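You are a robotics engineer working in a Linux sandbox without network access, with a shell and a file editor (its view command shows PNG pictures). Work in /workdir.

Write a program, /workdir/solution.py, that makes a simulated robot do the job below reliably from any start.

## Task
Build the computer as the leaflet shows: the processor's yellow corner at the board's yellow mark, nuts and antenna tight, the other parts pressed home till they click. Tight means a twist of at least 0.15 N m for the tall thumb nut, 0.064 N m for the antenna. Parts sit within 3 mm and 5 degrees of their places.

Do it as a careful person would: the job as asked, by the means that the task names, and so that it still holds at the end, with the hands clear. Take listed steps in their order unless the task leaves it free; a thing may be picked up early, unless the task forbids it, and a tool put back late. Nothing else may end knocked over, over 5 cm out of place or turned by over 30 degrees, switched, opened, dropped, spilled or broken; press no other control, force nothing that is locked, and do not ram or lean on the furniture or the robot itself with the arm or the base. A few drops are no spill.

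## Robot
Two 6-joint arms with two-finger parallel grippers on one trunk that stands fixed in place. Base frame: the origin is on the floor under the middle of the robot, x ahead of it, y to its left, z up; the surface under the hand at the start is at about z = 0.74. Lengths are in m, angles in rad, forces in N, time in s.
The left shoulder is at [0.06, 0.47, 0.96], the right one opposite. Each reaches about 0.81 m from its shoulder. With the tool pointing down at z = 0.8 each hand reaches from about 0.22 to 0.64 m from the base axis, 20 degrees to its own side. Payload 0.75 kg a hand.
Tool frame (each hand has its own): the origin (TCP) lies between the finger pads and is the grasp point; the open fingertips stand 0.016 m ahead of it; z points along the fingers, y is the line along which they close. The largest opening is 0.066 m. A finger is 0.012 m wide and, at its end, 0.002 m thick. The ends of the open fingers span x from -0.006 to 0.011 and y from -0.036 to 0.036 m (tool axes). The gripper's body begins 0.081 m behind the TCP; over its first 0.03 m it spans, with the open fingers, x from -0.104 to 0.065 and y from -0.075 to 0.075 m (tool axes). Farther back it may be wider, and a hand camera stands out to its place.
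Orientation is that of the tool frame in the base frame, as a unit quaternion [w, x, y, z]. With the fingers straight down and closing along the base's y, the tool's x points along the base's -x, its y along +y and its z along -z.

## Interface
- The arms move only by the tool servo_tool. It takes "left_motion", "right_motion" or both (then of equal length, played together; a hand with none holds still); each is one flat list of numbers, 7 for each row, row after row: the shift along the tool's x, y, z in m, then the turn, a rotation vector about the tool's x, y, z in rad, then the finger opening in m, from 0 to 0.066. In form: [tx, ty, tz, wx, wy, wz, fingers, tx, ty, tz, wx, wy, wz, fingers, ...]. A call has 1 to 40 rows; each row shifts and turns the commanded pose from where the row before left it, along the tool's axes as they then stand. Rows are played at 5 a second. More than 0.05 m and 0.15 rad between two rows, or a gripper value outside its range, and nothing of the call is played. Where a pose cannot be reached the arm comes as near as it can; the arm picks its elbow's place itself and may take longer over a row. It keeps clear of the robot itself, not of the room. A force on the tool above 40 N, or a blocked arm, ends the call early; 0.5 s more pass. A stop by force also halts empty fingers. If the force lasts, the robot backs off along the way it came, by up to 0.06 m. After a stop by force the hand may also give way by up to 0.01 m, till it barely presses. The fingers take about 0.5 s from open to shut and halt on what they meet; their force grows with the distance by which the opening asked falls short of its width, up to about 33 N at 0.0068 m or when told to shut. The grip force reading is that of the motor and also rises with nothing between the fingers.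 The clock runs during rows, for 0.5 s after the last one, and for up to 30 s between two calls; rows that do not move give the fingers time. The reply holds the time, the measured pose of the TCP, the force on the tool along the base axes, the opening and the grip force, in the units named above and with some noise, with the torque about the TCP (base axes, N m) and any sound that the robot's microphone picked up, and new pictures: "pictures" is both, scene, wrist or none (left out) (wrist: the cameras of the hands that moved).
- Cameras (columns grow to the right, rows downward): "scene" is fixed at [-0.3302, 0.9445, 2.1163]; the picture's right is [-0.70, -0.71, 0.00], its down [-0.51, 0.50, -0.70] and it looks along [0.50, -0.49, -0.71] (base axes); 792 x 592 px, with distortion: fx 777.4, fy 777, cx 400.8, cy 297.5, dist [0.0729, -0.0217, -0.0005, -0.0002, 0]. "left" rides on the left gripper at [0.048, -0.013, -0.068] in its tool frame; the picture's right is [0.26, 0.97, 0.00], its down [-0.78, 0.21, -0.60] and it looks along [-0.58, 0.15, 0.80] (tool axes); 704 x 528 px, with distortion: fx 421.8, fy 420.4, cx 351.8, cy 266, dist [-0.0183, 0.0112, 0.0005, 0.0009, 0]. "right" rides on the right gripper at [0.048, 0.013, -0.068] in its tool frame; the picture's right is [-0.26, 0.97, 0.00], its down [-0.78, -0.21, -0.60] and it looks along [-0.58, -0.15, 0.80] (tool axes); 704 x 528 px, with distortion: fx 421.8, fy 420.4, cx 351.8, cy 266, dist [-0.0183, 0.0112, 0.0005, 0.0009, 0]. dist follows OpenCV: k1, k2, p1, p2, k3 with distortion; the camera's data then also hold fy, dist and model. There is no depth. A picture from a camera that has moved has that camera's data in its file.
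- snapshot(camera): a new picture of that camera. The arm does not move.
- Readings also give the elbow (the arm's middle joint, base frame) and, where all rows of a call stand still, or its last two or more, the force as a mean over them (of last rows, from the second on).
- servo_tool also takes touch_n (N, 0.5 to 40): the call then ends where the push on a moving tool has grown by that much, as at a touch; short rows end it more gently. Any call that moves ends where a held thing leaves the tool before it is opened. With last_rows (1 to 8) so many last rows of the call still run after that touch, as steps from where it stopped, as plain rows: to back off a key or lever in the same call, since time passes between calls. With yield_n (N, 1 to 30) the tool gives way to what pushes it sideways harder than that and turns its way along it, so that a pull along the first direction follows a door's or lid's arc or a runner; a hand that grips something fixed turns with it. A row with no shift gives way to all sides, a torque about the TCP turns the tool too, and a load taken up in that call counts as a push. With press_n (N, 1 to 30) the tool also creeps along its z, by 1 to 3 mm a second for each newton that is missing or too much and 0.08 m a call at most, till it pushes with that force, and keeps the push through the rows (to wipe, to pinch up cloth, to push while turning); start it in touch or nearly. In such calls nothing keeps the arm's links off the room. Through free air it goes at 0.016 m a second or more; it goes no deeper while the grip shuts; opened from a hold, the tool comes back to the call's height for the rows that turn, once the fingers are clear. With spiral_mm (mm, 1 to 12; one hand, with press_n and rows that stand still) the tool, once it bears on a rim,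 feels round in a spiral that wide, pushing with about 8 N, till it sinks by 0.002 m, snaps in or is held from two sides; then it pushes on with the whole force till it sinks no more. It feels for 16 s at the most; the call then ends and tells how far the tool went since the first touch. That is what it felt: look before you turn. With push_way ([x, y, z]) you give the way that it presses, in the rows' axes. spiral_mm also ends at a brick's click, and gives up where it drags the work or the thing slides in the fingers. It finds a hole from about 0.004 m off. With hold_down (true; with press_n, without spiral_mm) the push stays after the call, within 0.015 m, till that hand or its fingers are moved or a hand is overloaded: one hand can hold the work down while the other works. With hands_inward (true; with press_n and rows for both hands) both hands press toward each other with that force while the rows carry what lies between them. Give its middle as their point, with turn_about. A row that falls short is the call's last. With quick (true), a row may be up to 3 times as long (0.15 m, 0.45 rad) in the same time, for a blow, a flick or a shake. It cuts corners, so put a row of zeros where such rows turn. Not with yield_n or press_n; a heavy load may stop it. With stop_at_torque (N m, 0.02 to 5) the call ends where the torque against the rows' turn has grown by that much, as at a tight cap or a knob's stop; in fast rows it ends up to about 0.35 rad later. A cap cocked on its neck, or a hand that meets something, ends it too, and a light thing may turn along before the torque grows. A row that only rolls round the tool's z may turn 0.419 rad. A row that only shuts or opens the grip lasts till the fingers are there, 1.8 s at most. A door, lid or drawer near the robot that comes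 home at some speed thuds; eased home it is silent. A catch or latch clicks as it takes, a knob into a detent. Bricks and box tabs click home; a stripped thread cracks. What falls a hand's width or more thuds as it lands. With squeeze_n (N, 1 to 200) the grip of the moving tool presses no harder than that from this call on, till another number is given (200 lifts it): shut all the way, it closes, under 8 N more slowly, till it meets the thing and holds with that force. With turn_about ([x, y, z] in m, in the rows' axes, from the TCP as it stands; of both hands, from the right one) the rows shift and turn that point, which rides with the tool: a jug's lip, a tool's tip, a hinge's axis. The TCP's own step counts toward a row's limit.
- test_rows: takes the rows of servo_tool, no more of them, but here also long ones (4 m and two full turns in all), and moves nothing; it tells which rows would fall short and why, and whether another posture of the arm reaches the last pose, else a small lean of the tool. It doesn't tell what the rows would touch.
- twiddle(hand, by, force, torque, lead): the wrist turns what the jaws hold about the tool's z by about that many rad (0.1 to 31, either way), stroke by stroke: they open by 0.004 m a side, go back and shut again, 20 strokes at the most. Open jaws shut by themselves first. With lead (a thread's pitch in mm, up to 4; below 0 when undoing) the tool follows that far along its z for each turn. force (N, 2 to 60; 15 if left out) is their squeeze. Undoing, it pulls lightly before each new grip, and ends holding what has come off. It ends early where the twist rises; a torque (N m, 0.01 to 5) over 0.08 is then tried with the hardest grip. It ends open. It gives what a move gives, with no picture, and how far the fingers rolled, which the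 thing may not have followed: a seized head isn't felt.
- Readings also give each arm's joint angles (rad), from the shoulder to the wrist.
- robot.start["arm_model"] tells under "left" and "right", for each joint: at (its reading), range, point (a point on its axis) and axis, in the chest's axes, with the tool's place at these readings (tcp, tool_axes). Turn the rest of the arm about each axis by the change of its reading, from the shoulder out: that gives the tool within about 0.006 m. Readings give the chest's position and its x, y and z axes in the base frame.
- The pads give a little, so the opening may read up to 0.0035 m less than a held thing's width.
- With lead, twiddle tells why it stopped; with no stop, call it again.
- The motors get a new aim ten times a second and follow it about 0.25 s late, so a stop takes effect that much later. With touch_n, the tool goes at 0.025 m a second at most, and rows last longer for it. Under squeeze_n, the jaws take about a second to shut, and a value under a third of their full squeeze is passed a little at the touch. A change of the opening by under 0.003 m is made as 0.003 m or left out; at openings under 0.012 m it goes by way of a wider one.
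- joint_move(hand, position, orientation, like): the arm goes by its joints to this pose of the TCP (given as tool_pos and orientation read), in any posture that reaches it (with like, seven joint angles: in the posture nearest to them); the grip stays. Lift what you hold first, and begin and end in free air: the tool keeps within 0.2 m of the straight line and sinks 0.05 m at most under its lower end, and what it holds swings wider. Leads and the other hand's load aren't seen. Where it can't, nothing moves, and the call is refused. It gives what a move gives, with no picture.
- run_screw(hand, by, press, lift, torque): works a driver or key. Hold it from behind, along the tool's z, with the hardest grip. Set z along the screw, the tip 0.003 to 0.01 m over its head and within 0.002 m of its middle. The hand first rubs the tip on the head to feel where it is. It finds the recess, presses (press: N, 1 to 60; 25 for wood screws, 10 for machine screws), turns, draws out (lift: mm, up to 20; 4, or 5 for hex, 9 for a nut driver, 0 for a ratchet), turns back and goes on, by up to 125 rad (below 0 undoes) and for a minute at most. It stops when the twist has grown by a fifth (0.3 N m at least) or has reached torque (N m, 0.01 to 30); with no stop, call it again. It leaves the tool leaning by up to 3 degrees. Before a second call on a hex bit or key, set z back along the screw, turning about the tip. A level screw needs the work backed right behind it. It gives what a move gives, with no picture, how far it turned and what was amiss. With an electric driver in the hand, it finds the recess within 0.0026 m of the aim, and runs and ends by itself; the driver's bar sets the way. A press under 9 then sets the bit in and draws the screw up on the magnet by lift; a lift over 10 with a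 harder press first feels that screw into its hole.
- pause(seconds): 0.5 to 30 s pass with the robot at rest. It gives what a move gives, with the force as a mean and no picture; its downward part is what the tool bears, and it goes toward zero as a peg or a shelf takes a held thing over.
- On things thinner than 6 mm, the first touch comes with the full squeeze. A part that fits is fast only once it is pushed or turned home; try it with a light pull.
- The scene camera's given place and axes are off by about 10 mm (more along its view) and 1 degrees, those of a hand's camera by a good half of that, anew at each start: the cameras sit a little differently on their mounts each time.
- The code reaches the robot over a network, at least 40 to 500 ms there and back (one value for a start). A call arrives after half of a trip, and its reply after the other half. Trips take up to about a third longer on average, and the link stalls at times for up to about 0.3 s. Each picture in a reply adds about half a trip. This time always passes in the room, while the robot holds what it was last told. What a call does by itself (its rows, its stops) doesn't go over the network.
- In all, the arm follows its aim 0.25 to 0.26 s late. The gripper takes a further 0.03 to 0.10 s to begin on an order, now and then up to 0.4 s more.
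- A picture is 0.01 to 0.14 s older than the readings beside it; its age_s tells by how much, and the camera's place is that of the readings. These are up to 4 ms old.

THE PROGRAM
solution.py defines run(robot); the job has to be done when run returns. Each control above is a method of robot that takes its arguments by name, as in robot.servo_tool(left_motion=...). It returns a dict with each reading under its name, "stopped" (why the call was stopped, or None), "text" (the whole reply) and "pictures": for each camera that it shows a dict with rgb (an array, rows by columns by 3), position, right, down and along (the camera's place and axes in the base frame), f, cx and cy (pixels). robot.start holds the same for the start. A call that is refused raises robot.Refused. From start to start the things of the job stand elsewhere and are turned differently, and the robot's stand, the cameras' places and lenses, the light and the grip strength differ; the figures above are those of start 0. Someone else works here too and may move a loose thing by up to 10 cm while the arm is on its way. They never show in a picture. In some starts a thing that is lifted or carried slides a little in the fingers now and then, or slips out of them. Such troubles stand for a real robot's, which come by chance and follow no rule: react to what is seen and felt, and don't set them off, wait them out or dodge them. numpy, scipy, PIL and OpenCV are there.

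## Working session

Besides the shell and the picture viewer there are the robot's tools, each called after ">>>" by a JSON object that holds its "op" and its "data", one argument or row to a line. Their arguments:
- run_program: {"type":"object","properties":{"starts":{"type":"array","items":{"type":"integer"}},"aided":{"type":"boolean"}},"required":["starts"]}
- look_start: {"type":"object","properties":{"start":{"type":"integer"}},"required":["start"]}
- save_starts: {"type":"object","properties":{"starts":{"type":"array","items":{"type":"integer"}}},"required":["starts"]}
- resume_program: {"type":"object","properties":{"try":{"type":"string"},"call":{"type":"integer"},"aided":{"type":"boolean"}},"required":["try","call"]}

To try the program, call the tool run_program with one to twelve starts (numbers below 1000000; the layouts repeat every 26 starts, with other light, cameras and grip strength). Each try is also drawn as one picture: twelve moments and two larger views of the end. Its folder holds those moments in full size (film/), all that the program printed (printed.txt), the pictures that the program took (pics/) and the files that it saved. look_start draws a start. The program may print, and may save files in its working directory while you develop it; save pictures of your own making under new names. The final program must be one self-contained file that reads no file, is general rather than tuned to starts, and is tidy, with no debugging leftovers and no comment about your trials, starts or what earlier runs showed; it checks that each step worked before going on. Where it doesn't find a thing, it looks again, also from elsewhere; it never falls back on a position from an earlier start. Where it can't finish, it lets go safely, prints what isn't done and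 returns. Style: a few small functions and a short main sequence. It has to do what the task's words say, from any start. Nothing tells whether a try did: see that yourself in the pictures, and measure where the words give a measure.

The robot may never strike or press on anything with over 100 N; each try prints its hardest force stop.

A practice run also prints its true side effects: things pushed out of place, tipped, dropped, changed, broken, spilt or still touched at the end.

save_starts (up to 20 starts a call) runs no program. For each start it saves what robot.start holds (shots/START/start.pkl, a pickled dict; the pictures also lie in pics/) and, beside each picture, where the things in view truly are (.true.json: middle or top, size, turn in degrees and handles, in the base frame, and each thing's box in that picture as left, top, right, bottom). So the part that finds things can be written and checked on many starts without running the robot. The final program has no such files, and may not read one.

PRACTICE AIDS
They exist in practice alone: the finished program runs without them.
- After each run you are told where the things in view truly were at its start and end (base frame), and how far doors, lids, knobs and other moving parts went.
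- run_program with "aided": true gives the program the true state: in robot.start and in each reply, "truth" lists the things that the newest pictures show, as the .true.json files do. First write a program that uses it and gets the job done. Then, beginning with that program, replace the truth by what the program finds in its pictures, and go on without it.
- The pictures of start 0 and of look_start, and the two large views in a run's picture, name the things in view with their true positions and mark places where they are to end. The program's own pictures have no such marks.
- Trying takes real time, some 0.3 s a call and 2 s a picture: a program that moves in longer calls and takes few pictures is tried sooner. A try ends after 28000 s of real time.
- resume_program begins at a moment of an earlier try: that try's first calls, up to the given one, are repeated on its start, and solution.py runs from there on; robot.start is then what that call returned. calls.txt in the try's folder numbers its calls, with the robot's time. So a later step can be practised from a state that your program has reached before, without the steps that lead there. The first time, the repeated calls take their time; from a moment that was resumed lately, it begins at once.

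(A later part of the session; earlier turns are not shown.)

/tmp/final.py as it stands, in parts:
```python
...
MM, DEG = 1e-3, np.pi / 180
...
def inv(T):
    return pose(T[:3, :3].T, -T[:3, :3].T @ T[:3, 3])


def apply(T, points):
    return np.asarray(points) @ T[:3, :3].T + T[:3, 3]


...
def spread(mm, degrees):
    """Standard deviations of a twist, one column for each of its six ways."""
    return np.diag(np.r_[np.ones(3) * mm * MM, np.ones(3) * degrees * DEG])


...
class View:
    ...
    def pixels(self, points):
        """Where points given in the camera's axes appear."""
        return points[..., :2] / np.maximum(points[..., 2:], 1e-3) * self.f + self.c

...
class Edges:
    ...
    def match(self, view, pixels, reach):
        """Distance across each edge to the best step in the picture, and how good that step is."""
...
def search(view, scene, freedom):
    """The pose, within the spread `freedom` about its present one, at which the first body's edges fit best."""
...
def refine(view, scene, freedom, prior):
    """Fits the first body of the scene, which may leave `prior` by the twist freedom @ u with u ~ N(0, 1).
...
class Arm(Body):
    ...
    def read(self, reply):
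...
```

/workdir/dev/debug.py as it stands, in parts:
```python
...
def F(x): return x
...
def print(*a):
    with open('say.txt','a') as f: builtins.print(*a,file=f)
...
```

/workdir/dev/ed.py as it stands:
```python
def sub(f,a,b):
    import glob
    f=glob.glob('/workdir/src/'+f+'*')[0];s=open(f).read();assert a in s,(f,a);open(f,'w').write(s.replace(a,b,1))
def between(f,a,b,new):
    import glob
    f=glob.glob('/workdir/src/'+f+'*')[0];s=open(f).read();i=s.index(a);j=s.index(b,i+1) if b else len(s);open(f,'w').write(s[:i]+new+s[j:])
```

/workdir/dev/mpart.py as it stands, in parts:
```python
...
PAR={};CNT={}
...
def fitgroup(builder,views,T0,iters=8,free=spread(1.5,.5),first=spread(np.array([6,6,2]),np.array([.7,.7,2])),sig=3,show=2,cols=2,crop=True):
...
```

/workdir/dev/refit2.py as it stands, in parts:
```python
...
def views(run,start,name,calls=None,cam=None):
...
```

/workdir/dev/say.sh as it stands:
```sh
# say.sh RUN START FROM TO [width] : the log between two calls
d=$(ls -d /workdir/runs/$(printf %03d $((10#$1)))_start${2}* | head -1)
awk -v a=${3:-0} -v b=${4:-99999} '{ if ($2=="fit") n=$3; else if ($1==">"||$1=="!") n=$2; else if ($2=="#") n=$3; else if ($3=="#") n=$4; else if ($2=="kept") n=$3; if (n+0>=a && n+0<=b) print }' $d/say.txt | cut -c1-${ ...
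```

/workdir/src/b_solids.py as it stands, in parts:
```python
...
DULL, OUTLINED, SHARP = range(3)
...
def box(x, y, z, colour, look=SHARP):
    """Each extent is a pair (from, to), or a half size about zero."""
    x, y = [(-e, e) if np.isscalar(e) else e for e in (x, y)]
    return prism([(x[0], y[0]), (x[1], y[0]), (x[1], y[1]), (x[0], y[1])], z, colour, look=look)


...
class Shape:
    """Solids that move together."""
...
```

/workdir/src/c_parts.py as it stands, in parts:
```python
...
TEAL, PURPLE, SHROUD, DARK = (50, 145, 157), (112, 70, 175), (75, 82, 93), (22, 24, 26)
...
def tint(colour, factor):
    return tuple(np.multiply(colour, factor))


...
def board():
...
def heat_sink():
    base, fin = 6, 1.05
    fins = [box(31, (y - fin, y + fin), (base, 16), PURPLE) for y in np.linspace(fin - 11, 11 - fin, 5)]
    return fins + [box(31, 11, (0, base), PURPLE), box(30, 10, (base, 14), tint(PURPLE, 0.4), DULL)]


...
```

```bash
cd /workdir && bash dev/say.sh 059 288 800 1030 200 | grep -v " fit " | head -90
```

```text
  > 804 [ 0.6  0.6  4.1 -0.6  0.1 -0.2] [ 0.5  0.8  4.3 -0.5  0.1 -0.2] 0.66 F [ 5.2 11.8 -6. ] true z 24 [-3.1 -2.4 -0.4] 4
  > 810 [-0.2  0.2  1.2  0.3 -0.   0.2] [-0.2  0.4  1.1  0.3 -0.   0.2] 0.68 F [ -4.3 -10.5  12.2] true z 21 [-2.2 -2.8 -0.5] 4
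press 5 # 811 p [329.    4.  782.1] lag [ 2. 17.  9.  6. -7.  4.] F [ 1.1  2.6 15. ] gap 21.3
press 11 # 812 p [329.    4.  782.1] lag [ 3. 32. 13.  7. -5.  7.] F [ -5.5 -14.5  18.9] gap 21.3
press 17 # 813 p [329.1   4.  782.1] lag [ 3. 47. 17. 10. -4.  7.] F [ -3.3 -11.4  24.6] gap 21.3
press 22 # 814 p [329.1   4.  782. ] lag [ 3. 59. 21. 15. -3.  7.] F [-1.7 -6.4 31.2] gap 21.3
press 27 # 815 p [329.2   4.  782. ] lag [ 4. 72. 24. 17. -2.  9.] F [ -4.4 -10.5  34.8] gap 21.3
  ! 816 servo_tool {} stopped in row 5 (right hand): the force on the tool passed its limit at 41 N (the readings are from after the stop); the commanded pose is now the measured one []
press 32 # 816 p [329.1   3.9 782.2] lag [0. 0. 0. 0. 0. 0.] F [-2.5 -2.7  4. ] gap 21.3
  > 818 [-0.   1.4  2.2  0.4 -0.3  0.1] [-0.1  1.2  2.7  0.4 -0.2  0.2] 0.67 F [ 4.7  7.5 -7.8] true z 22 [-2.4 -2.6 -1. ] 3
  > 823 [-0.9 -0.6  5.8 -0.2  0.2 -0.2] [-0.7 -0.5  5.8 -0.2  0.2 -0.2] 0.67 F [ 9.  16.1 -4.8] true z 25 [-2.8 -2.1 -0.8] 4
  > 829 [ 0.3  1.6  1.9 -0.2 -0.1 -0. ] [ 0.3  1.3  1.6 -0.2 -0.  -0.1] 0.67 F [-2.2 -6.4  2.2] true z 21 [-2.9 -2.9 -1. ] 4
  ! 830 servo_tool {'press_n': 9, 'spiral_mm': 2.6666666666666665, 'push_way': [0.17311402329045128, -0.06438836874879145, 0.9827948274742077]} None ['the right tool went since the first touch: [0.0, 
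  > 832 [-0.   0.1  0.8 -0.1  0.4 -0.1] [ 0.2  0.4  0.9 -0.1  0.4 -0.1] 0.68 F [-1.  -1.3  9.4] true z 20 [-2.6 -1.7 -0.8] 4
press 5 # 833 p [328.4   4.  782.2] lag [-1. 23. -7. 10.  9. -4.] F [ 2.8  6.9 17.8] gap 21.3
press 11 # 834 p [328.4   3.9 782.1] lag [ 0. 39. -4. 11. 11. -2.] F [-3.3 -7.2 18.5] gap 21.3
press 17 # 835 p [328.5   3.9 782.1] lag [ 2. 53.  2. 15. 11.  0.] F [ -4.5 -12.8  25.2] gap 21.3
press 22 # 836 p [328.6   4.  782. ] lag [ 3. 64.  8. 15.  9.  1.] F [ -6.2 -16.   30.9] gap 21.3
  ! 837 servo_tool {} stopped in row 5 (right hand): the force on the tool passed its limit at 47 N (the readings are from after the stop); the commanded pose is now the measured one []
press 27 # 837 p [328.7   4.  782.1] lag [0. 0. 0. 0. 0. 0.] F [-2.7 -4.6  5. ] gap 21.3
press 32 # 838 p [329.1   3.8 781.9] lag [ 6. 86. 21. 16.  4.  1.] F [-2.3 -9.2 33.4] gap 21.3
  > 840 [ 0.2  1.1  2.1  0.2 -0.5 -0.4] [-0.   1.1  2.5  0.1 -0.4 -0.3] 0.63 F [ 3.2  7.3 -6.5] true z 22 [-2.4 -2.1 -1.1] 4
  > 845 [-0.2 -1.3  6.  -0.4  0.   0. ] [-0.2 -1.2  5.9 -0.4 -0.1  0.2] 0.68 F [ 7.9 16.3 -5.5] true z 25 [-3.4 -1.8 -0.8] 4
  > 851 [-0.2  0.5  1.3  0.2 -0.3  0.2] [-0.3  0.4  1.2  0.2 -0.2  0.2] 0.65 F [ -8.4 -18.2   6.3] true z 21 [-3.3 -2.3 -1.4] 3
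press 5 # 852 p [329.    4.4 782. ] lag [ 2. 17.  9.  2. -7.  8.] F [-0.2 -3.2  9.4] gap 21.3
press 11 # 853 p [329.1   4.5 781.9] lag [ 3. 32. 13.  6. -4.  8.] F [ 2.8  3.6 18.9] gap 21.3
press 17 # 854 p [329.1   4.4 782. ] lag [ 5. 47. 17.  6. -3. 14.] F [-2.2 -7.2 22.5] gap 21.3
press 22 # 855 p [329.1   4.4 782. ] lag [ 5. 59. 21. 11. -3. 14.] F [ -4.  -12.2  24.7] gap 21.3
press 27 # 856 p [329.1   4.3 781.9] lag [ 5. 71. 26. 13. -5. 15.] F [ -5.4 -14.8  28.3] gap 21.3
press 32 # 857 p [329.2   4.3 781.9] lag [ 6. 52. 29. 17. -3. 15.] F [ 8.  10.  27.1] gap 21.3
  > 859 [-0.5  1.   3.5  0.2 -0.4  0.4] [-0.4  1.   4.7  0.1 -0.2  0.3] 0.65 F [ 9.5 17.2 -6.1] true z 23 [-3.  -2.1  0.1] 3
  > 861 [-0.1 -0.2  5.5  0.   0.2 -0.2] [-0.1 -0.2  5.8 -0.   0.2 -0.1] 0.66 F [ 1.5  2.4 -6.5] true z 25 [-2.5 -1.8 -0.8] 3
  > 867 [ 0.1  0.4  1.   0.1 -0.1  0.2] [-0.2  0.5  1.1  0.3 -0.2  0. ] 0.67 F [ -5.7 -14.5   4.4] true z 21 [-2.3 -1.5 -1.5] 3
press 5 # 868 p [329.1   4.3 781.9] lag [ 2. 17.  9.  2. -6.  3.] F [ 0.6  1.2 10.1] gap 21.3
press 11 # 869 p [329.1   4.3 781.8] lag [ 3. 33. 11.  7. -3.  6.] F [-2.1 -6.7 14.1] gap 21.3
press 17 # 870 p [329.1   4.3 781.8] lag [ 3. 47. 16. 10. -2.  8.] F [-1.6 -7.2 19.1] gap 21.3
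press 22 # 871 p [329.2   4.3 781.8] lag [ 4. 60. 19. 13. -0. 10.] F [-0.2 -3.7 26. ] gap 21.3
press 27 # 872 p [329.4   4.1 781.6] lag [ 6. 72. 23. 14. -0. 12.] F [-1.4 -7.4 31.5] gap 21.3
press 32 # 873 p [329.5   4.1 781.6] lag [ 6. 84. 26. 16.  1. 12.] F [ -4.7 -11.5  33.2] gap 21.3
873 mishap the heat sink does not go in
== kept 873 mishap  t 1648.0
   . left travel [0.3  0.46 1.02] spare 0.007 1
   . right travel [0.329 0.005 0.809] spare 0.0059 1
   . watch 33
   . left travel [0.264 0.164 0.962] spare 0.007 1
   . left travel [0.264 0.164 0.962] spare 0.007 1
  > 883 [-0.9 -4.7 38.3 -0.7  0.5  0.2] [-0.7 -5.1 38.6 -0.9  0.6  0.2] 0.67 F [1.1 1.4 3.7] true z 57 [-3.  -2.5 -1.1] 4
  > 885 [ 1.5  0.4  6.1  0.  -0.1  0.1] [ 1.6  0.5  5.8  0.1 -0.1  0.1] 0.71 F [0.7 0.3 4.8] true z 25 [-3.  -2.  -0.9] 3
  > 890 [-0.8  0.4  4.7  0.3  0.1  0.4] [-1.   0.8  4.4  0.3  0.1  0.6] 0.67 F [ -7.  -12.3   1.8] true z 24 [-2.6 -1.9 -1.2] 3
  > 896 [-0.5  0.7  0.9  0.2  0.1  0.3] [-0.5  0.9  0.8  0.2  0.1  0.3] 0.66 F [3.  4.7 8.4] true z 21 [-3.  -1.9 -0.8] 3
press 5 # 897 p [329.1   3.9 781.8] lag [ 1. 19.  4.  7. -2.  5.] F [ 2.7  4.7 10.3] gap 21.3
press 11 # 898 p [329.2   3.9 781.8] lag [ 3. 34.  5. 11. -0.  5.] F [-2.5 -6.3 15.5] gap 21.3
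press 17 # 899 p [329.2   3.9 781.8] lag [ 3. 49. 12. 16.  1.  5.] F [ 0.8 -2.1 21.8] gap 21.3
press 22 # 900 p [329.2   3.9 781.8] lag [ 4. 61. 16. 16.  1.  5.] F [ -3.5 -11.8  24.6] gap 21.3
press 27 # 901 p [329.3   3.9 781.7] lag [ 5. 73. 20. 19.  2.  5.] F [-1.8 -8.9 31.1] gap 21.3
press 32 # 902 p [329.4   3.8 781.7] lag [ 5. 86. 23. 21.  3.  7.] F [-1.9 -7.3 35.9] gap 21.3
  > 904 [ 0.1  1.5  2.7  0.5 -0.3 -0. ] [ 0.2  1.7  3.1  0.6 -0.4 -0.1] 0.67 F [ 1.9  2.2 -5.6] true z 23 [-2.6 -1.8 -0.6] 3
  > 909 [ 1.  -0.1  5.6  0.4 -0.3  0.3] [ 0.9 -0.3  5.9  0.4 -0.2  0.3] 0.68 F [ 1.6  5.1 -5.9] true z 25 [-2.3 -1.9 -0.7] 3
  > 915 [ 0.3  0.9  1.3 -0.1  0.1  0.2] [ 0.2  0.9  1.2 -0.1  0.1  0.2] 0.67 F [-3.3 -5.6  6. ] true z 21 [-2.5 -1.9 -1.4] 3
press 5 # 916 p [328.5   4.  782. ] lag [ 2. 23. -7.  5.  7.  5.] F [ -4.6 -10.7   7. ] gap 21.3
press 11 # 917 p [328.6   4.1 781.9] lag [ 2. 36.  2.  8.  3.  3.] F [-4.  -8.7 14.5] gap 21.3
press 17 # 918 p [328.7   4.2 781.9] lag [ 4. 50.  8.  5.  2. 14.] F [-1.6 -5.9 20. ] gap 21.3
press 22 # 919 p [329.1   3.9 781.8] lag [ 5. 62. 12.  9.  2.  7.] F [ 0.6 -3.3 25.8] gap 21.3
press 27 # 920 p [329.1   3.9 781.8] lag [ 6. 74. 16. 10.  3. 14.] F [ 0.5 -4.4 29. ] gap 21.3
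press 32 # 921 p [329.2   3.9 781.8] lag [ 6. 87. 22. 14.  4. 10.] F [ 3.1  2.6 36.5] gap 21.3
  > 923 [ 0.1  1.3  1.7  0.1 -0.5  0.2] [ 0.   1.1  2.3  0.1 -0.6  0.2] 0.68 F [ 4.6  9.  -6.9] true z 21 [-2.2 -2.1 -0.4] 3
  > 928 [ 0.5 -0.8  5.9 -0.  -0.1 -0.4] [ 0.6 -0.8  6.  -0.1 -0.1 -0.4] 0.7 F [ 7.6 14.  -5.3] true z 26 [-2.9 -2.2 -0.7] 3
  > 934 [ 0.1 -1.3  2.2 -0.4  0.1  0.2] [ 0.2 -1.3  2.1 -0.4  0.1  0.2] 0.7 F [-3.4 -6.5  5.9] true z 22 [-2.5 -1.8 -0.5] 4
  ! 935 servo_tool {'press_n': 9, 'spiral_mm': 2.6666666666666665, 'push_way': [0.17332160684053988, -0.06586641954795058, 0.9826602848279461]} None ['the right tool went since the first touch: [-0.00
  > 937 [ 0.5  0.9  1.7 -2.3  2.1  0.2] [ 0.3  0.9  1.9 -2.   1.8  0.3] 0.67 F [ 0.  -1.   7.6] true z 20 [-2.9 -2.4 -0.7] 6
  > 939 [ 0.5  1.8  1.5 -0.1  0.  -0.1] [ 0.3  1.6  1.5 -0.  -0.2 -0.1] 0.69 F [-4.9 -9.2  2.7] true z 21 [-2.8 -2.8 -1.1] 4
  > 944 [ 0.1  0.7  1.8  0.2 -0.2 -0.4] [ 0.2  1.   2.   0.2 -0.3 -0.4] 0.67 F [ 7.4 13.4 -5.5] true z 22 [-2.6 -2.1 -0.6] 4
  > 950 [-0.2  1.   1.2 -0.   0.1  0.5] [-0.2  1.2  1.1 -0.   0.1  0.4] 0.66 F [-1.5 -2.7  9. ] true z 21 [-2.1 -2.2 -1.5] 4
press 5 # 951 p [328.6   3.6 782.1] lag [ 2. 24. -7.  6.  6.  9.] F [ 2.1  3.4 11.4] gap 21.3
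press 11 # 952 p [328.6   3.7 782. ] lag [ 4. 36.  4.  7. -1. 15.] F [ -6.3 -13.2  16.2] gap 21.3
press 17 # 953 p [328.8   3.7 781.9] lag [ 2. 50.  8. 16.  0.  6.] F [ 2.3  2.9 26.8] gap 21.3
press 22 # 954 p [328.8   3.8 781.8] lag [ 3. 63. 11. 22.  3. 11.] F [ 1.8  2.7 30.2] gap 21.3
press 27 # 955 p [328.8   3.7 781.8] lag [ 4. 76. 13. 24.  5. 13.] F [ 5.8  6.7 35.8] gap 21.3
press 32 # 956 p [328.8   3.7 781.9] lag [ 4. 89. 16. 27.  7. 12.] F [-1.5 -7.3 36.8] gap 21.3
  > 958 [ 0.3  1.5  2.2  0.2 -0.   0.5] [0.1 1.4 2.3 0.2 0.1 0.5] 0.67 F [ 9.1 16.5 -5.6] true z 22 [-2.6 -2.5 -1.3] 4
  > 963 [-0.4  0.1  5.4  0.   0.2  0.2] [-0.3  0.4  5.7  0.   0.1  0.3] 0.68 F [ 3.8  8.9 -4.5] true z 25 [-2.1 -2.4 -0.9] 4
  > 969 [-0.1  0.9  1.4 -0.2 -0.1 -0. ] [-0.1  0.6  1.5 -0.2  0.  -0. ] 0.66 F [-1.9 -4.4  9.5] true z 21 [-2.3 -2.7 -1.2] 4
press 5 # 970 p [328.4   4.1 782.3] lag [ 2. 21.  0.  5. -1.  0.] F [ -5.  -13.2  10.1] gap 21.3
press 11 # 971 p [328.5   4.2 782.2] lag [ 3. 36.  4.  9. -0.  6.] F [ 2.   2.9 19.1] gap 21.3
press 17 # 972 p [328.5   4.1 782.2] lag [ 3. 51.  8. 11.  1.  6.] F [ 1.4 -1.5 22.4] gap 21.3
press 22 # 973 p [328.6   4.1 782.2] lag [ 5. 63. 11. 12.  3.  9.] F [-0.1 -3.  26.4] gap 21.3
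press 27 # 974 p [328.6   4.1 782.2] lag [ 6. 76. 15. 11.  3. 13.] F [ -4.5 -12.9  26.5] gap 21.3
press 32 # 975 p [328.7   4.1 782.2] lag [ 7. 88. 23. 15.  3. 13.] F [-0.6 -5.7 34.3] gap 21.3
975 mishap the heat sink does not go in
== kept 975 mishap  t 1834.3
```

```bash
cd /workdir && bash dev/say.sh 059 288 770 812 200 | head -70;  bash dev/say.sh 059 288 976 1050 200 | grep -v " fit " | head -40; ls runs/059_start288/f0810* runs/059_start288/f079*
```

```text
shut # 776 p [ 552.  -338.8  760.2] lag [ -1. -25.   0.  -2.   1.   3.] F [8.8 3.8 0.6] gap 21.3
shut # 777 p [ 551.9 -338.7  760.5] lag [ -1. -24.  -0.  -4.   1.   3.] F [10.   3.3 -0.5] gap 21.3
haul # 778 p [ 552.1 -338.5  771.6] lag [ -1. -27.  -1.   1.   5.  -2.] F [ 9.8  3.7 -8.3] gap 21.3
haul # 779 p [ 551.5 -338.8  783.1] lag [ -1. -29.  -6.   2.  10.  -1.] F [ 8.7  2.1 -7.4] gap 21.3
haul # 780 p [ 549.7 -339.6  796.3] lag [ -1. -26. -13.   2.   8.   2.] F [ 1.4  0.1 -7.9] gap 21.3
== kept 780 picked heat sink t 1471.2
   . right travel [0.328 0.004 0.809] spare 0.0014 4
   . watch 33
   . left travel [0.255 0.139 0.977] spare 0.007 1
   . left travel [0.255 0.139 0.977] spare 0.007 1
   . fit 784 left board 0.83 900 u 1.4 [ 0.9  0.1  1.1 -0.1 -0.1 -0. ]
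   . fit 784 right board 0.67 900 u 0.4 [-0.1 -0.1 -0.  -0.  -0.   0. ]
   . fit 784 left heat sink 0.59 170 u 0.8 [ 0.8  0.2  0.3  0.2 -0.1 -0. ]
   . fit 784 right heat sink 0.62 900 u 0.7 [-0.1  0.   0.1  0.5  0.2  0.1]
   . fit 784 left heat sink 0.6 170 u 0.3 [ 0.9  0.1  0.4  0.3 -0.1 -0.1]
   . fit 784 right heat sink 0.59 900 u 0.8 [-0.3  0.2 -0.1  0.6  0.1  0.2]
  > 784 [ 0.2  4.  28.1  0.6  1.   0.9] [ 0.7  4.7 28.1  1.2  1.   1. ] 0.62 F [-0.6  0.3  2.8] true z 48 [-3.4 -2.  -0.6] 1
   . fit 786 left board 0.83 900 u 0.4 [ 0.  -0.2  0.   0.  -0.   0. ]
   . fit 786 right board 0.69 900 u 0.5 [ 0.  -0.1 -0.  -0.   0.  -0. ]
   . fit 786 left heat sink 0.54 145 u 0.1 [-0.  0.  0.  0.  0. -0.]
   . fit 786 right heat sink 0.62 900 u 0.3 [-0.   0.  -0.1  0.1 -0.1 -0. ]
   . fit 786 left heat sink 0.55 142 u 0.2 [-0.3  0.1  0.2  0.2  0.5  0.1]
   . fit 786 right heat sink 0.68 900 u 2.5 [ 0.   0.7 -0.8  2.5 -0.6 -0.1]
  > 786 [ 1.5  3.3  4.6  0.6 -0.2 -0.3] [ 1.3  3.   4.5  0.7 -0.3 -0.3] 0.62 F [ -6.1 -11.7   4. ] true z 24 [-2.9 -1.5 -0.1] 1
   . fit 791 left board 0.81 900 u 0.4 [ 0.   0.1 -0.   0.  -0.  -0. ]
   . fit 791 right board 0.66 900 u 1.0 [ 0.1 -0.  -0.1  0.   0.   0. ]
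   . fit 791 left heat sink 0.58 143 u 0.2 [0.1 0.  0.  0.  0.  0. ]
   . fit 791 right heat sink 0.66 900 u 4.0 [-0.   0.6 -0.6  1.8 -0.3 -0.1]
   . fit 791 left heat sink 0.6 138 u 0.1 [-0.1  0.1  0.2  0.1  0.5  0.1]
   . fit 791 right heat sink 0.67 900 u 2.6 [ 0.1  0.8 -0.8  2.5 -0.8 -0.1]
  > 791 [-0.   0.5  3.7  0.3 -0.3 -0.1] [ 0.3  1.3  3.   2.1 -0.6 -0.1] 0.66 F [3.6 6.8 1.6] true z 23 [-2.7 -2.5 -0.7] 1
   . fit 797 left board 0.83 900 u 0.3 [ 0.  0. -0.  0. -0.  0.]
   . fit 797 right board 0.68 900 u 1.0 [ 0.1  0.1  0.1  0.  -0.   0.1]
   . fit 797 left heat sink 0.58 161 u 0.6 [-0.   0.1  0.2 -0.1  0.   0. ]
   . fit 797 right heat sink 0.66 900 u 2.1 [-0.2  0.1 -0.3  0.7  0.1  0. ]
   . fit 797 left heat sink 0.58 161 u 0.4 [-0.  -0.2  0.5 -0.6  0.3  0. ]
   . fit 797 right heat sink 0.66 900 u 2.1 [-0.2  0.3 -0.5  1.4 -0.2  0. ]
  > 797 [ 0.6 -2.9  3.2 -0.5  0.3  0.2] [ 0.7 -2.7  3.   0.2  0.4  0.1] 0.66 F [-0.5  0.   2.3] true z 22 [-2.3 -1.9 -0.7] 3
   . fit 799 left board 0.81 900 u 0.3 [-0.  0. -0.  0. -0. -0.]
   . fit 799 right board 0.69 900 u 0.7 [-0.  -0.1 -0.   0.  -0.   0. ]
   . fit 799 left heat sink 0.6 170 u 0.7 [-0.   0.1  0.2 -0.   0.2 -0. ]
   . fit 799 right heat sink 0.67 900 u 1.3 [ 0.2 -0.1 -0.2  0.1 -0.2  0.1]
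   . fit 799 left heat sink 0.63 164 u 0.3 [-0.1 -0.   0.4 -0.3  0.7  0.1]
   . fit 799 right heat sink 0.67 900 u 1.6 [ 0.2  0.  -0.4  0.5 -0.4 -0. ]
  > 799 [ 0.2 -1.8  6.8 -0.1  0.3  0.4] [ 0.3 -2.   7.6 -0.1  0.3  0.5] 0.67 F [ 7.1 13.7 -5.7] true z 26 [-2.9 -2.7 -0.1] 4
   . fit 804 left board 0.82 900 u 0.4 [-0.1  0.1 -0.   0.  -0.  -0. ]
   . fit 804 right board 0.65 900 u 0.5 [-0.   0.1 -0.  -0.   0.   0. ]
   . fit 804 left heat sink 0.53 174 u 0.6 [-0.1  0.1  0.2 -0.   0.2 -0.1]
   . fit 804 right heat sink 0.66 900 u 1.2 [ 0.1 -0.1 -0.2  0.1 -0.2  0. ]
   . fit 804 left heat sink 0.55 167 u 0.3 [-0.2 -0.1  0.5 -0.3  0.7  0.1]
   . fit 804 right heat sink 0.66 900 u 1.6 [ 0.1  0.  -0.5  0.4 -0.5 -0.1]
  > 804 [ 0.6  0.6  4.1 -0.6  0.1 -0.2] [ 0.5  0.8  4.3 -0.5  0.1 -0.2] 0.66 F [ 5.2 11.8 -6. ] true z 24 [-3.1 -2.4 -0.4] 4
   . fit 810 left board 0.8 900 u 0.8 [ 0.3  0.1  0.   0.  -0.  -0. ]
   . fit 810 right board 0.65 900 u 1.2 [-0.3  0.2 -0.1 -0.   0.   0.1]
   . fit 810 left heat sink 0.52 165 u 0.5 [-0.   0.1  0.2 -0.   0.1 -0. ]
   . fit 810 right heat sink 0.68 900 u 0.9 [-0.  -0.  -0.2  0.1 -0.1  0.1]
   . fit 810 left heat sink 0.52 162 u 0.3 [-0.2 -0.1  0.4 -0.4  0.6  0.1]
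   . fit 810 right heat sink 0.68 900 u 1.3 [ 0.1  0.1 -0.4  0.5 -0.5 -0.1]
  > 810 [-0.2  0.2  1.2  0.3 -0.   0.2] [-0.2  0.4  1.1  0.3 -0.   0.2] 0.68 F [ -4.3 -10.5  12.2] true z 21 [-2.2 -2.8 -0.5] 4
press 5 # 811 p [329.    4.  782.1] lag [ 2. 17.  9.  6. -7.  4.] F [ 1.1  2.6 15. ] gap 21.3
press 11 # 812 p [329.    4.  782.1] lag [ 3. 32. 13.  7. -5.  7.] F [ -5.5 -14.5  18.9] gap 21.3
   . at grip [ 0.2 -1.1  1.2  0.2 -0.   0.3]
shut # 1006 p [ 553.2 -339.   762.7] lag [ 0.  5. -1.  3.  2.  4.] F [5.3 1.8 6. ] gap 21.3
shut # 1007 p [ 553.3 -339.   762.7] lag [ 0.  5. -1.  3.  3.  4.] F [5.6 1.5 5.1] gap 21.3
haul # 1008 p [ 551.  -338.7  768.9] lag [ -2. -37.  -2.   1.   2.   6.] F [ 9.6  2.8 -7.4] gap 21.3
haul # 1009 p [ 552.  -337.5  773.7] lag [ -5. -38.  -4.  -4.   2.  12.] F [ 2.9  1.5 -8.4] gap 21.3
haul # 1010 p [ 552.6 -339.1  786.5] lag [ -5. -37.  -6.  -5.   2.   7.] F [ 1.2  0.1 -7.8] gap 21.3
haul # 1011 p [ 553.4 -340.   797. ] lag [ -5. -42.  -3.   2.  -1.  -2.] F [-0.1  0.8 -7.2] gap 21.3
== kept 1011 picked heat sink t 1901.2
   . right travel [0.329 0.004 0.809] spare 0.0021 4
   . watch 33
   . left travel [0.227 0.136 0.967] spare 0.007 1
   . left travel [0.227 0.136 0.967] spare 0.007 1
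  > 1015 [ 2.5  5.1 25.   0.7  0.5  0.8] [ 3.   5.4 23.   1.9  0.7  0.9] 0.68 F [-1.1 -1.7  2.8] true z 43 [-2.9 -3.3 -0.6] 1
  > 1017 [ 1.7  1.4  4.5  0.5 -0.3 -0.1] [ 1.   2.1  3.9  2.1 -0.4 -0.2] 0.67 F [-5.6 -8.8  3.9] true z 24 [-2.7 -3.1 -0.7] 1
  > 1021 [ 0.1  0.2  5.7  0.  -0.   0. ] [ 0.2  0.6  5.9  0.4 -0.   0.1] 0.67 F [ 8.5 15.9 -5.1] true z 26 [-2.8 -3.7 -0.8] 3
  > 1027 [ 0.1  1.2  1.4  0.2  0.1 -0.1] [0.3 1.2 1.3 0.2 0.1 0. ] 0.66 F [ -5.7 -11.3   1.1] true z 21 [-2.8 -2.9 -1.3] 3
press 5 # 1028 p [328.5   2.9 783.5] lag [-0. 21. -1.  5. -3. -2.] F [-0.8 -0.5  6.3] gap 21.3
press 11 # 1029 p [328.6   3.  783. ] lag [ 3. 35.  4.  4. -1.  7.] F [-4.5 -7.9 12.3] gap 21.3
  ! 1030 servo_tool {} None ['heard: snap']
press 17 # 1030 p [328.8   2.9 782.1] lag [ 4. 49.  6.  7.  5.  3.] F [ 1.9  3.8 17.7] gap 21.3
  > 1034 [ 0.1  0.9 -0.4 -0.2 -0.3 -0.2] [-0.2  0.7 -0.1  0.1  0.1 -0.3] 0.86 F [ 0.1  2.6 -6.9] true z 20 [-2.7 -3.1 -0.7] 0
== kept 1034 placed heat sink t 1950.5
   . ===== antenna
   . left travel [0.3  0.46 1.02] spare 0.007 1
   . plan [-0.  -0.  57.6  0.  -0.  60. ] 0.0 [ 0.85  0.42  1.88  0.01  0.86 -0.11] [ 1.02  0.65  1.43  0.01  1.08 -0.01]
   . right travel [ 0.319 -0.175  0.895] spare 0.0039 3
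   . at grip [ 1.6  1.   1.7 -0.2  0.3 -0.1]
shut # 1047 p [ 317.6 -176.3  809.6] lag [ 0.  5. -1. -1.  1.  3.] F [-1.7 -0.6  3.7] gap 12.9
shut # 1048 p [ 317.7 -176.3  809.6] lag [ 0.  5. -1. -1.  1.  3.] F [-0.6 -0.5  5.2] gap 12.9
haul # 1049 p [ 318.2 -176.5  821.2] lag [  0. -27.  -2.   3.   3.  -2.] F [ 2.2  2.3 -7.4] gap 12.9
haul # 1050 p [ 316.4 -177.1  832.1] lag [ -0. -29.  -5.   3.   3.  -2.] F [-0.7 -0.9 -7.1] gap 12.9
runs/059_start288/f0791_526_board.jpg
runs/059_start288/f0791_527_board.jpg
runs/059_start288/f0791_528_heat_sink.jpg
runs/059_start288/f0791_529_heat_sink.jpg
runs/059_start288/f0791_530_heat_sink.jpg
runs/059_start288/f0791_531_heat_sink.jpg
runs/059_start288/f0797_532_board.jpg
runs/059_start288/f0797_533_board.jpg
runs/059_start288/f0797_534_heat_sink.jpg
runs/059_start288/f0797_535_heat_sink.jpg
runs/059_start288/f0797_536_heat_sink.jpg
runs/059_start288/f0797_537_heat_sink.jpg
runs/059_start288/f0799_538_board.jpg
runs/059_start288/f0799_539_board.jpg
runs/059_start288/f0799_540_heat_sink.jpg
runs/059_start288/f0799_541_heat_sink.jpg
runs/059_start288/f0799_542_heat_sink.jpg
runs/059_start288/f0799_543_heat_sink.jpg
runs/059_start288/f0810_550_board.jpg
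runs/059_start288/f0810_551_board.jpg
runs/059_start288/f0810_552_heat_sink.jpg
runs/059_start288/f0810_553_heat_sink.jpg
runs/059_start288/f0810_554_heat_sink.jpg
runs/059_start288/f0810_555_heat_sink.jpg
```

```bash
cd /workdir && python3 - <<'EOF'
import cv2,numpy as np,glob
d='runs/059_start288/'
a=cv2.imread(d+'f0791_531_heat_sink.jpg');b=cv2.imread(d+'f0791_530_heat_sink.jpg')
p=sorted(glob.glob(d+'pics/*'));print(p[:4],len(p))
cv2.imwrite('dev/s.png',np.hstack([a,b])[:,:1400])
EOF
cat dev/refit2.py | head -70
```

```text
['runs/059_start288/pics/000_left.json', 'runs/059_start288/pics/000_left.png', 'runs/059_start288/pics/000_right.json', 'runs/059_start288/pics/000_right.png'] 626
"helpers: refit a model on the pictures of runs (dir given)"
import glob,json
exec(open('/workdir/dev/mpart.py').read())
def views(run,start,name,calls=None,cam=None):
    d=f'/workdir/runs/{run:03d}_start{start}';D=pickle.load(open(d+'/log.pkl','rb'));out=[]
    for side in ('left','right'):
        if cam and cam!=side: continue
        ls=[l for l in D['log'] if l['args'].get('pictures')=='wrist' and side+'_motion' in l['args']]
        fs=sorted(glob.glob(f'{d}/pics/*_{side}.png'),key=lambda f:int(f.split('/')[-1].split('_')[0]))[-len(ls):] if ls else []
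        for l,f in zip(ls,fs):
            fit=[x for x in D['fits'] if x['n']==l['n'] and x['cam']==side]
            mine=[x for x in fit if x['name']==name]
            if not mine or (calls and l['n'] not in calls): continue
            p=json.load(open(f[:-3]+'json'));p['rgb']=cv2.imread(f)[...,::-1]
            ks=glob.glob(d+'/k*.pkl');g=pickle.load(open(ks[0],'rb'))['gains'];g=g[sorted(g)[side=='right']]
            v=View(p,mine[0]['T'],g);v.T0=mine[0]['B'];v.n=l['n'];v.q=mine[0]['share'];v.side=side;v.file=f
            mount=inv(toolT(l['r'],side))@camT(p)
            v.extra=[(Shape(hand(l['r'][side+'_finger_gap']+.002)),v.T@inv(mount))];v.fits={x['name']:v.T@inv(x['T'])@x['B'] for x in fit};out.append(v)
    return out
```

View /workdir/dev/s.png

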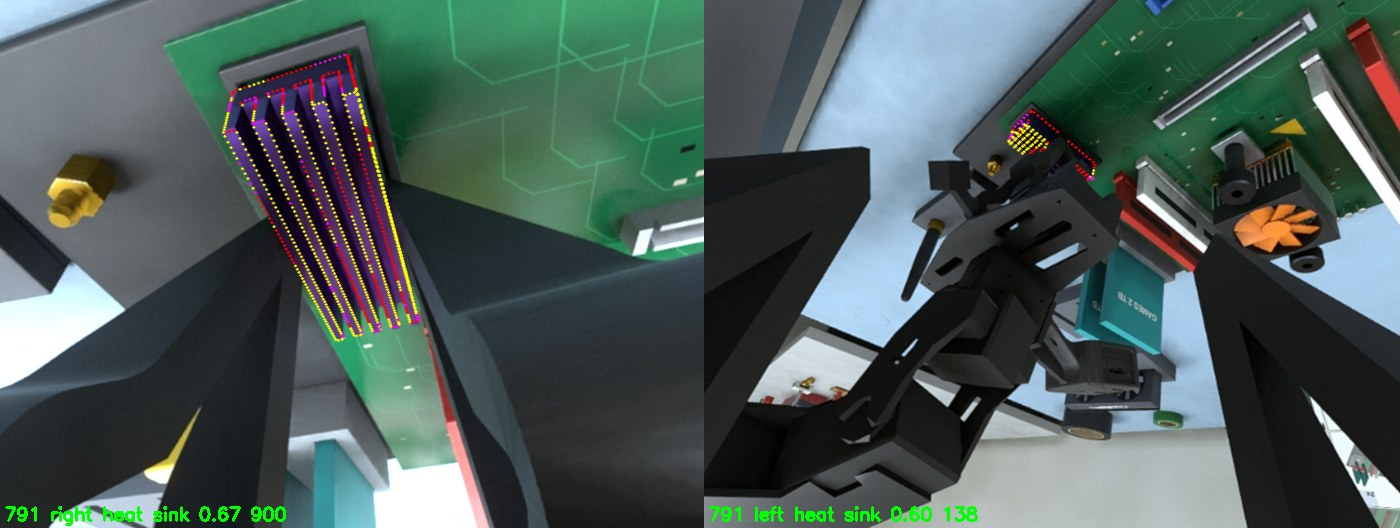

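```bash
cd /workdir && cat dev/mpart.py | head -60; cat > /tmp/hs.py <<'EOF'
exec(open('/workdir/dev/refit2.py').read())
out=[]
for s,calls in ((288,None),(301,None),(311,None)):
    vs=[v for v in views(59,s,'heat sink') if v.side=='right']
    print(s,[(v.n,round(v.q,2)) for v in vs])
    for v in (vs[-5],vs[-2]) if s!=288 else [x for x in vs if x.n in (791,1034)]:
        px=v.pixels(apply(inv(v.T)@v.T0,Shape(heat_sink()).corners));c=(px.min(0)+px.max(0))/2;r=int(np.ptp(px,axis=0).max()/2+15)
        im=cv2.getRectSubPix(np.clip(v.rgb,0,255).astype(np.uint8),(2*r,2*r),tuple(c));im=cv2.resize(im,(460,460),interpolation=cv2.INTER_CUBIC)
        out.append(np.uint8(255*(im/255)**.65)[...,::-1])
cv2.imwrite('/workdir/dev/s.png',np.vstack([np.hstack(out[:3]),np.hstack(out[3:])]))
EOF
python3 /tmp/hs.py
```

```text
import sys
exec(open('/workdir/dev/lib.py').read())
import inspect
PAR={};CNT={}
def F(x):
    fr=sys._getframe(1)
    while fr.f_code.co_name.startswith('<'): fr=fr.f_back
    k=f'{fr.f_code.co_name}.{fr.f_lineno%100}.{fr.f_lasti}={x}'
    return PAR.setdefault(k,x)
def at(s,x=0,y=0,z=0): return [k.placed(shift(x*MM,y*MM,z*MM)) for k in s]
def tpose(truth,*words):
    ts=[t for t in truth if any(w in t['name'] if len(w)>6 or w!='cooler' else t['name']=='cooler' for w in words)]
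    return on_table(*np.mean([t['centre'] for t in ts],0)[:2],(ts[0]['yaw']+90)*DEG)
def fitgroup(builder,views,T0,iters=8,free=spread(1.5,.5),first=spread(np.array([6,6,2]),np.array([.7,.7,2])),sig=3,show=2,cols=2,crop=True):
    def build(P):
        PAR.update(P);return [Shape(builder())]
    build({});P=dict(PAR);sh=build(P)[0];obs=[]
    for v in views:
        t0=getattr(v,'T0',T0)
        T=search(v,[(sh,t0)]+v.extra,first)
        obs.append(dict(view=v,T=[T],extra=v.extra,free=lambda o:[free]))
    bundle(build,P,obs,iters,{k:sig for k in P},reach=(8,6,5,4,3,2.5,2,1.5))
    sh=build(P)[0];ims=[]
    for o in obs:
        v=o['view'];print((twist_of(inv(getattr(v,'T0',T0))@o['T'][0])/np.repeat([MM,DEG],3)).round(1))
        px=v.pixels(apply(inv(v.T)@o['T'][0],sh.corners));lo=np.clip(px.min(0)-25,0,v.size);hi=np.clip(px.max(0)+25,0,v.size)
        s=min(3,440/(hi-lo).max())
        ims.append(overlay(v,[(sh,o['T'][0])]+v.extra,[0],s,(*lo,*hi)))
    tile(ims,cols)
    # colours
    acc={}
    for o in obs:
        v=o['view'];g=np.stack(np.meshgrid(*[np.arange(2,n-2,2.) for n in v.size]),-1).reshape(-1,2)
        keys=sorted({tuple(s.colour) for s in sh.solids})
        near,col,own=render(v,[(sh,o['T'][0])]+v.extra,g)
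        for k in keys:
            f=col.sum(1)/sum(k);m=(own==0)&(norm(col/f[:,None]-k,axis=1)<.01)&(f<=1.001)&(f>.5)
            if m.sum()>10: acc.setdefault(k,[]).append(np.median(v.rgb[np.int32(g[m,1]),np.int32(g[m,0])]/f[m,None],0))
    for k,a in acc.items(): print(np.int32(k),"seen",np.median(a,0).round(),end="; ")
    return obs
def load(run,ids):
    data,truth=pickle.load(open(f'/workdir/runs/{run}/data.pkl','rb'));out=[]
    for i in ids:
        d=data[i];v=View(d['pic'],d['T'],d['gain']);v.extra=[(Shape(hand(d['gap'])),d['tool'])];out.append(v)
    return out,truth
def load5(ids):
    L=pickle.load(open('/workdir/runs/005_start0/log.pkl','rb'));L=[l for l in L if l['r'].get('pictures')]
    return L
288 [(32, np.float64(0.82)), (34, np.float64(0.69)), (36, np.float64(0.97)), (38, np.float64(0.83)), (766, np.float64(0.61)), (768, np.float64(0.58)), (784, np.float64(0.62)), (786, np.float64(0.62)), (791, np.float64(0.66)), (797, np.float64(0.66)), (799, np.float64(0.67)), (804, np.float64(0.66)), (810, np.float64(0.68)), (818, np.float64(0.67)), (823, np.float64(0.67)), (829, np.float64(0.67)), (832, np.float64(0.68)), (840, np.float64(0.63)), (845, np.float64(0.68)), (851, np.float64(0.65)), (859, np.float64(0.65)), (861, np.float64(0.66)), (867, np.float64(0.67)), (883, np.float64(0.58)), (885, np.float64(0.71)), (890, np.float64(0.67)), (896, np.float64(0.66)), (904, np.float64(0.67)), (909, np.float64(0.68)), (915, np.float64(0.67)), (923, np.float64(0.68)), (928, np.float64(0.7)), (934, np.float64(0.7)), (937, np.float64(0.67)), (939, np.float64(0.69)), (944, np.float64(0.67)), (950, np.float64(0.66)), (958, np.float64(0.67)), (963, np.float64(0.68)), (969, np.float64(0.66)), (995, np.float64(0.8)), (997, np.float64(0.6)), (1015, np.float64(0.57)), (1017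, np.float64(0.67)), (1021, np.float64(0.67)), (1027, np.float64(0.66)), (1034, np.float64(0.75))]
301 [(32, np.float64(0.9)), (724, np.float64(0.89)), (726, np.float64(0.82)), (741, np.float64(0.85)), (743, np.float64(0.83)), (745, np.float64(0.86)), (747, np.float64(0.86)), (749, np.float64(0.87)), (753, np.float64(0.86)), (759, np.float64(0.86)), (766, np.float64(0.91))]
311 [(34, np.float64(0.97)), (36, 0.0), (38, 0.0), (40, np.float64(0.87)), (736, np.float64(0.84)), (738, np.float64(0.78)), (753, np.float64(0.72)), (755, np.float64(0.76)), (760, np.float64(0.75)), (764, np.float64(0.74)), (770, np.float64(0.83))]
```

View /workdir/dev/s.png

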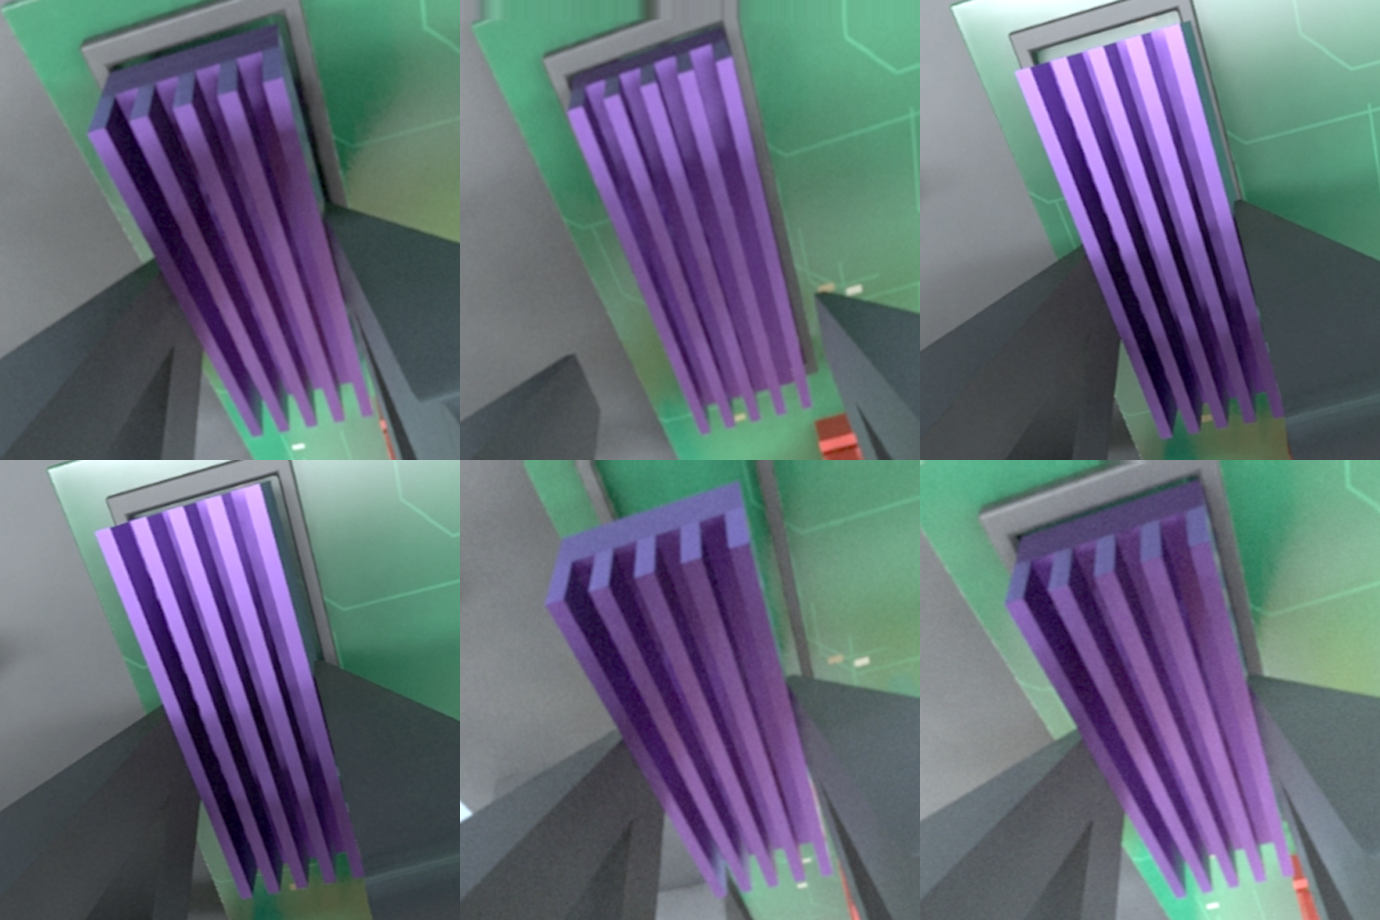

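```bash
cd /workdir && cat > dev/msink.py <<'EOF'
exec(open('/workdir/dev/refit2.py').read())
import io,contextlib
VS=[]
for run,ss in ((59,(301,308,310,311,294,309,293,287,288,298,300)),(58,(223,261,266,272,274))):
    for s in ss:
        vs=views(run,s,'heat sink');L=[v for v in vs if v.side=='left'];R=[v for v in vs if v.side=='right' and v.n>200]
        for v in L[:1]+L[-1:]+R[:4]+R[-1:]:
            if 'board' in v.fits: v.extra.append((Shape(board()),v.fits['board']))
            v.start=s;VS.append(v)
def score(sol):
    sh=Shape(sol);out=[]
    for v in VS:
        sc=[(sh,v.T0)]+v.extra;fr=spread(1.0,2.5);sc[0]=(sh,search(v,sc,fr));r=refine(v,sc,fr,v.T0);out.append((r[0],r[1],v.side=='left'));v.T1=sc[0][1]
    o=np.array(out)
    up_=[(inv(v.fits['board'])@v.T1)[:2,2]/DEG for v,w in zip(VS,VS[1:]+[None]) if (w is None or w.start!=v.start) and 'board' in v.fits]
    return [np.percentile(o[o[:,2]==k,0],[10,50]).round(2) for k in (1,0)],o[:,1].mean().round(),np.round(up_,1).tolist()
def new():
    base, fin, top, L, W = F(6.0), F(1.05), F(16.0), F(31.0), F(11.0)
    fins = [box(L, (y - fin, y + fin), (base, top), PURPLE) for y in np.linspace(fin - W, W - fin, 5)]
    return fins + [box(L, W, (0, base), PURPLE), box(L-F(3.0), W-1, (base, F(14.0)), tint(PURPLE, 0.4), DULL)]
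def bare():
    base, fin, top, L, W = F(6.0), F(1.05), F(16.0), F(31.0), F(11.0)
    fins = [box(L, (y - fin, y + fin), (base, top), PURPLE) for y in np.linspace(fin - W, W - fin, 5)]
    return fins + [box(L, W, (0, base), PURPLE)]
print(len(VS),score(heat_sink()),flush=True)
for m in (bare,new):
    PAR.clear();print(m.__name__,score(m()))
    with contextlib.redirect_stdout(io.StringIO()): fitgroup(m,[v for v in VS if v.q>.4][::2],None,8,spread(1,2.5),spread(1,1.5),sig=.7)
    print({k:round(float(v),2) for k,v in PAR.items()},score(m()),flush=True)
EOF
timeout 570 python3 dev/msink.py
```

```text
112 ([array([0.04, 0.59]), array([0.69, 0.81])], np.float64(667.0), [[-0.6, 2.3], [0.9, 0.6], [0.0, -0.3], [0.3, -0.3], [-0.2, -0.6], [-0.9, -0.2], [-0.5, 0.1], [0.7, 0.7], [0.2, 0.3], [-0.6, -0.4], [-0.3, -0.2], [0.7, 0.6], [0.1, 2.3], [0.2, 0.9], [0.4, 1.0], [-0.7, -0.1]])
bare ([array([0.04, 0.59]), array([0.68, 0.76])], np.float64(663.0), [[-0.6, 2.4], [0.3, 1.4], [0.1, 1.3], [0.0, 2.1], [-0.1, -1.5], [-0.0, 0.5], [-0.3, 1.7], [0.3, 1.3], [0.2, 1.3], [1.3, 1.5], [0.5, 1.9], [0.8, 1.5], [-0.1, 2.3], [0.3, 1.7], [0.5, 1.8], [-0.8, 0.7]])
{'bare.22.14=6.0': 6.81, 'bare.22.34=1.05': 1.04, 'bare.22.54=16.0': 15.14, 'bare.22.74=31.0': 30.98, 'bare.22.94=11.0': 11.0} ([array([0.04, 0.62]), array([0.7 , 0.81])], np.float64(657.0), [[-0.8, 1.7], [0.1, 0.3], [-0.1, 0.4], [0.1, 0.7], [-0.1, -0.3], [-0.0, -0.1], [0.1, 0.5], [-0.0, 0.2], [-0.1, 0.3], [0.5, 0.5], [0.1, 0.5], [0.5, 0.4], [-0.2, 0.9], [0.3, 0.3], [-0.1, 0.9], [-0.2, 0.9]])
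new ([array([0.04, 0.59]), array([0.68, 0.82])], np.float64(671.0), [[-0.6, 2.3], [0.2, -0.0], [0.1, -0.2], [0.3, -0.1], [-0.2, -1.0], [-0.8, -0.0], [-0.5, 0.1], [0.2, -0.2], [0.1, -0.4], [-0.4, -0.0], [0.3, -0.2], [0.7, 0.9], [0.2, 2.3], [0.2, 1.3], [0.3, 1.0], [-0.7, 0.0]])
{'new.18.14=6.0': 6.88, 'new.18.34=1.05': 1.05, 'new.18.54=16.0': 15.16, 'new.18.74=31.0': 30.94, 'new.18.94=11.0': 11.02, 'new.20.308=3.0': 3.0, 'new.20.342=14.0': 14.0} ([array([0.03, 0.59]), array([0.7 , 0.83])], np.float64(669.0), [[-0.6, 2.3], [-0.0, -0.0], [-0.0, 0.2], [-0.0, 0.2], [-0.0, -0.4], [0.1, 0.1], [-0.0, 0.2], [-0.1, -0.3], [-0.2, -0.2], [-0.0, -0.0], [0.1, -0.0], [0.3, 0.5], [-0.2, 2.4], [-0.0, 0.6], [-0.1, 1.0], [-0.0, 0.2]])
```

```bash
cd /workdir && python3 - <<'EOF'
exec(open('/workdir/dev/ed.py').read())
between('c','def heat_sink():','def graphics_card','''def heat_sink():
    fins = [box(31, (y - 1.05, y + 1.05), (6.9, 15.1), PURPLE) for y in np.linspace(-9.95, 9.95, 5)]
    return fins + [box(31, 11, (0, 6.9), PURPLE), box(28, 10, (6.9, 13), tint(PURPLE, 0.4), DULL)]


''')
EOF
cat > dev/shares.py <<'EOF'
"per part: share of own/watcher camera while held, and estimated vs. true tilt"
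import glob,re,sys,numpy as np,collections
A=collections.defaultdict(lambda:collections.defaultdict(list))
for d in sorted(sum([glob.glob('/workdir/runs/%03d_*'%int(r)) for r in sys.argv[1:]],[])):
    part=None;held=False;fits={}
    for l in open(d+'/say.txt'):
        if '=====' in l: part=l.split('===== ')[1].strip();held=False
        if 'picked' in l: held=True
        if 'placed' in l: held=False
        m=re.match(r'\s+\. fit (\d+) (left|right) (.*?) ([01]\.\d+) (\d+) u',l)
        if m and held and m[3]==part: fits[m[2]]=float(m[4])
        if l.startswith('  >') and held:
            for k,v in fits.items(): A[part][k].append(v)
            fits={}
            v=re.findall(r'\[([^\]]*)\]',l);e=np.array(v[1].split(),float);t=l.split()[-1]
            if 'true z' in l: A[part]['tilt'].append(float(t)-np.hypot(*e[3:5]))
for p,a in A.items(): print('%-20s'%p,*['%s %s'%(k,np.percentile(a[k],[5,50]).round(2)) for k in ('left','right')],'true-est tilt',np.percentile(a['tilt'],[5,50,95,100]).round(1))
EOF
python3 dev/shares.py 58 59
```

```text
processor            left [0.54 0.76] right [0.56 0.72] true-est tilt [-1.1 -0.3  0.9  6.2]
cooler               left [0.52 0.76] right [0.58 0.72] true-est tilt [-0.6 -0.2  0.6  0.9]
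thumb nut            left [0.42 0.57] right [0.47 0.69] true-est tilt [-0.5 -0.1  0.7  1. ]
fan                  left [0.54 0.71] right [0.55 0.71] true-est tilt [-0.5 -0.1  0.6  0.7]
white memory stick   left [0.53 0.72] right [0.68 0.74] true-est tilt [-1.  -0.2  0.9  1.9]
red memory stick     left [0.42 0.6 ] right [0.58 0.77] true-est tilt [-1.2  0.2  1.6  2.4]
drive                left [0.66 0.84] right [0.46 0.66] true-est tilt [-0.6 -0.1  0.9  2.8]
flash stick          left [0.62 0.78] right [0.48 0.62] true-est tilt [-0.6  0.5  2.6 49.1]
heat sink            left [0.5  0.63] right [0.66 0.75] true-est tilt [-1.2  0.1  3.7  3.9]
antenna              left [0.6  0.69] right [0.46 0.57] true-est tilt [-0.7  0.4  1.5  1.9]
graphics card        left [0.58 0.66] right [0.   0.47] true-est tilt [-0.7 -0.2  0.8  1.6]
sound card           left [0.43 0.74] right [0.54 0.75] true-est tilt [-0.6  0.2  0.9  1.1]
```

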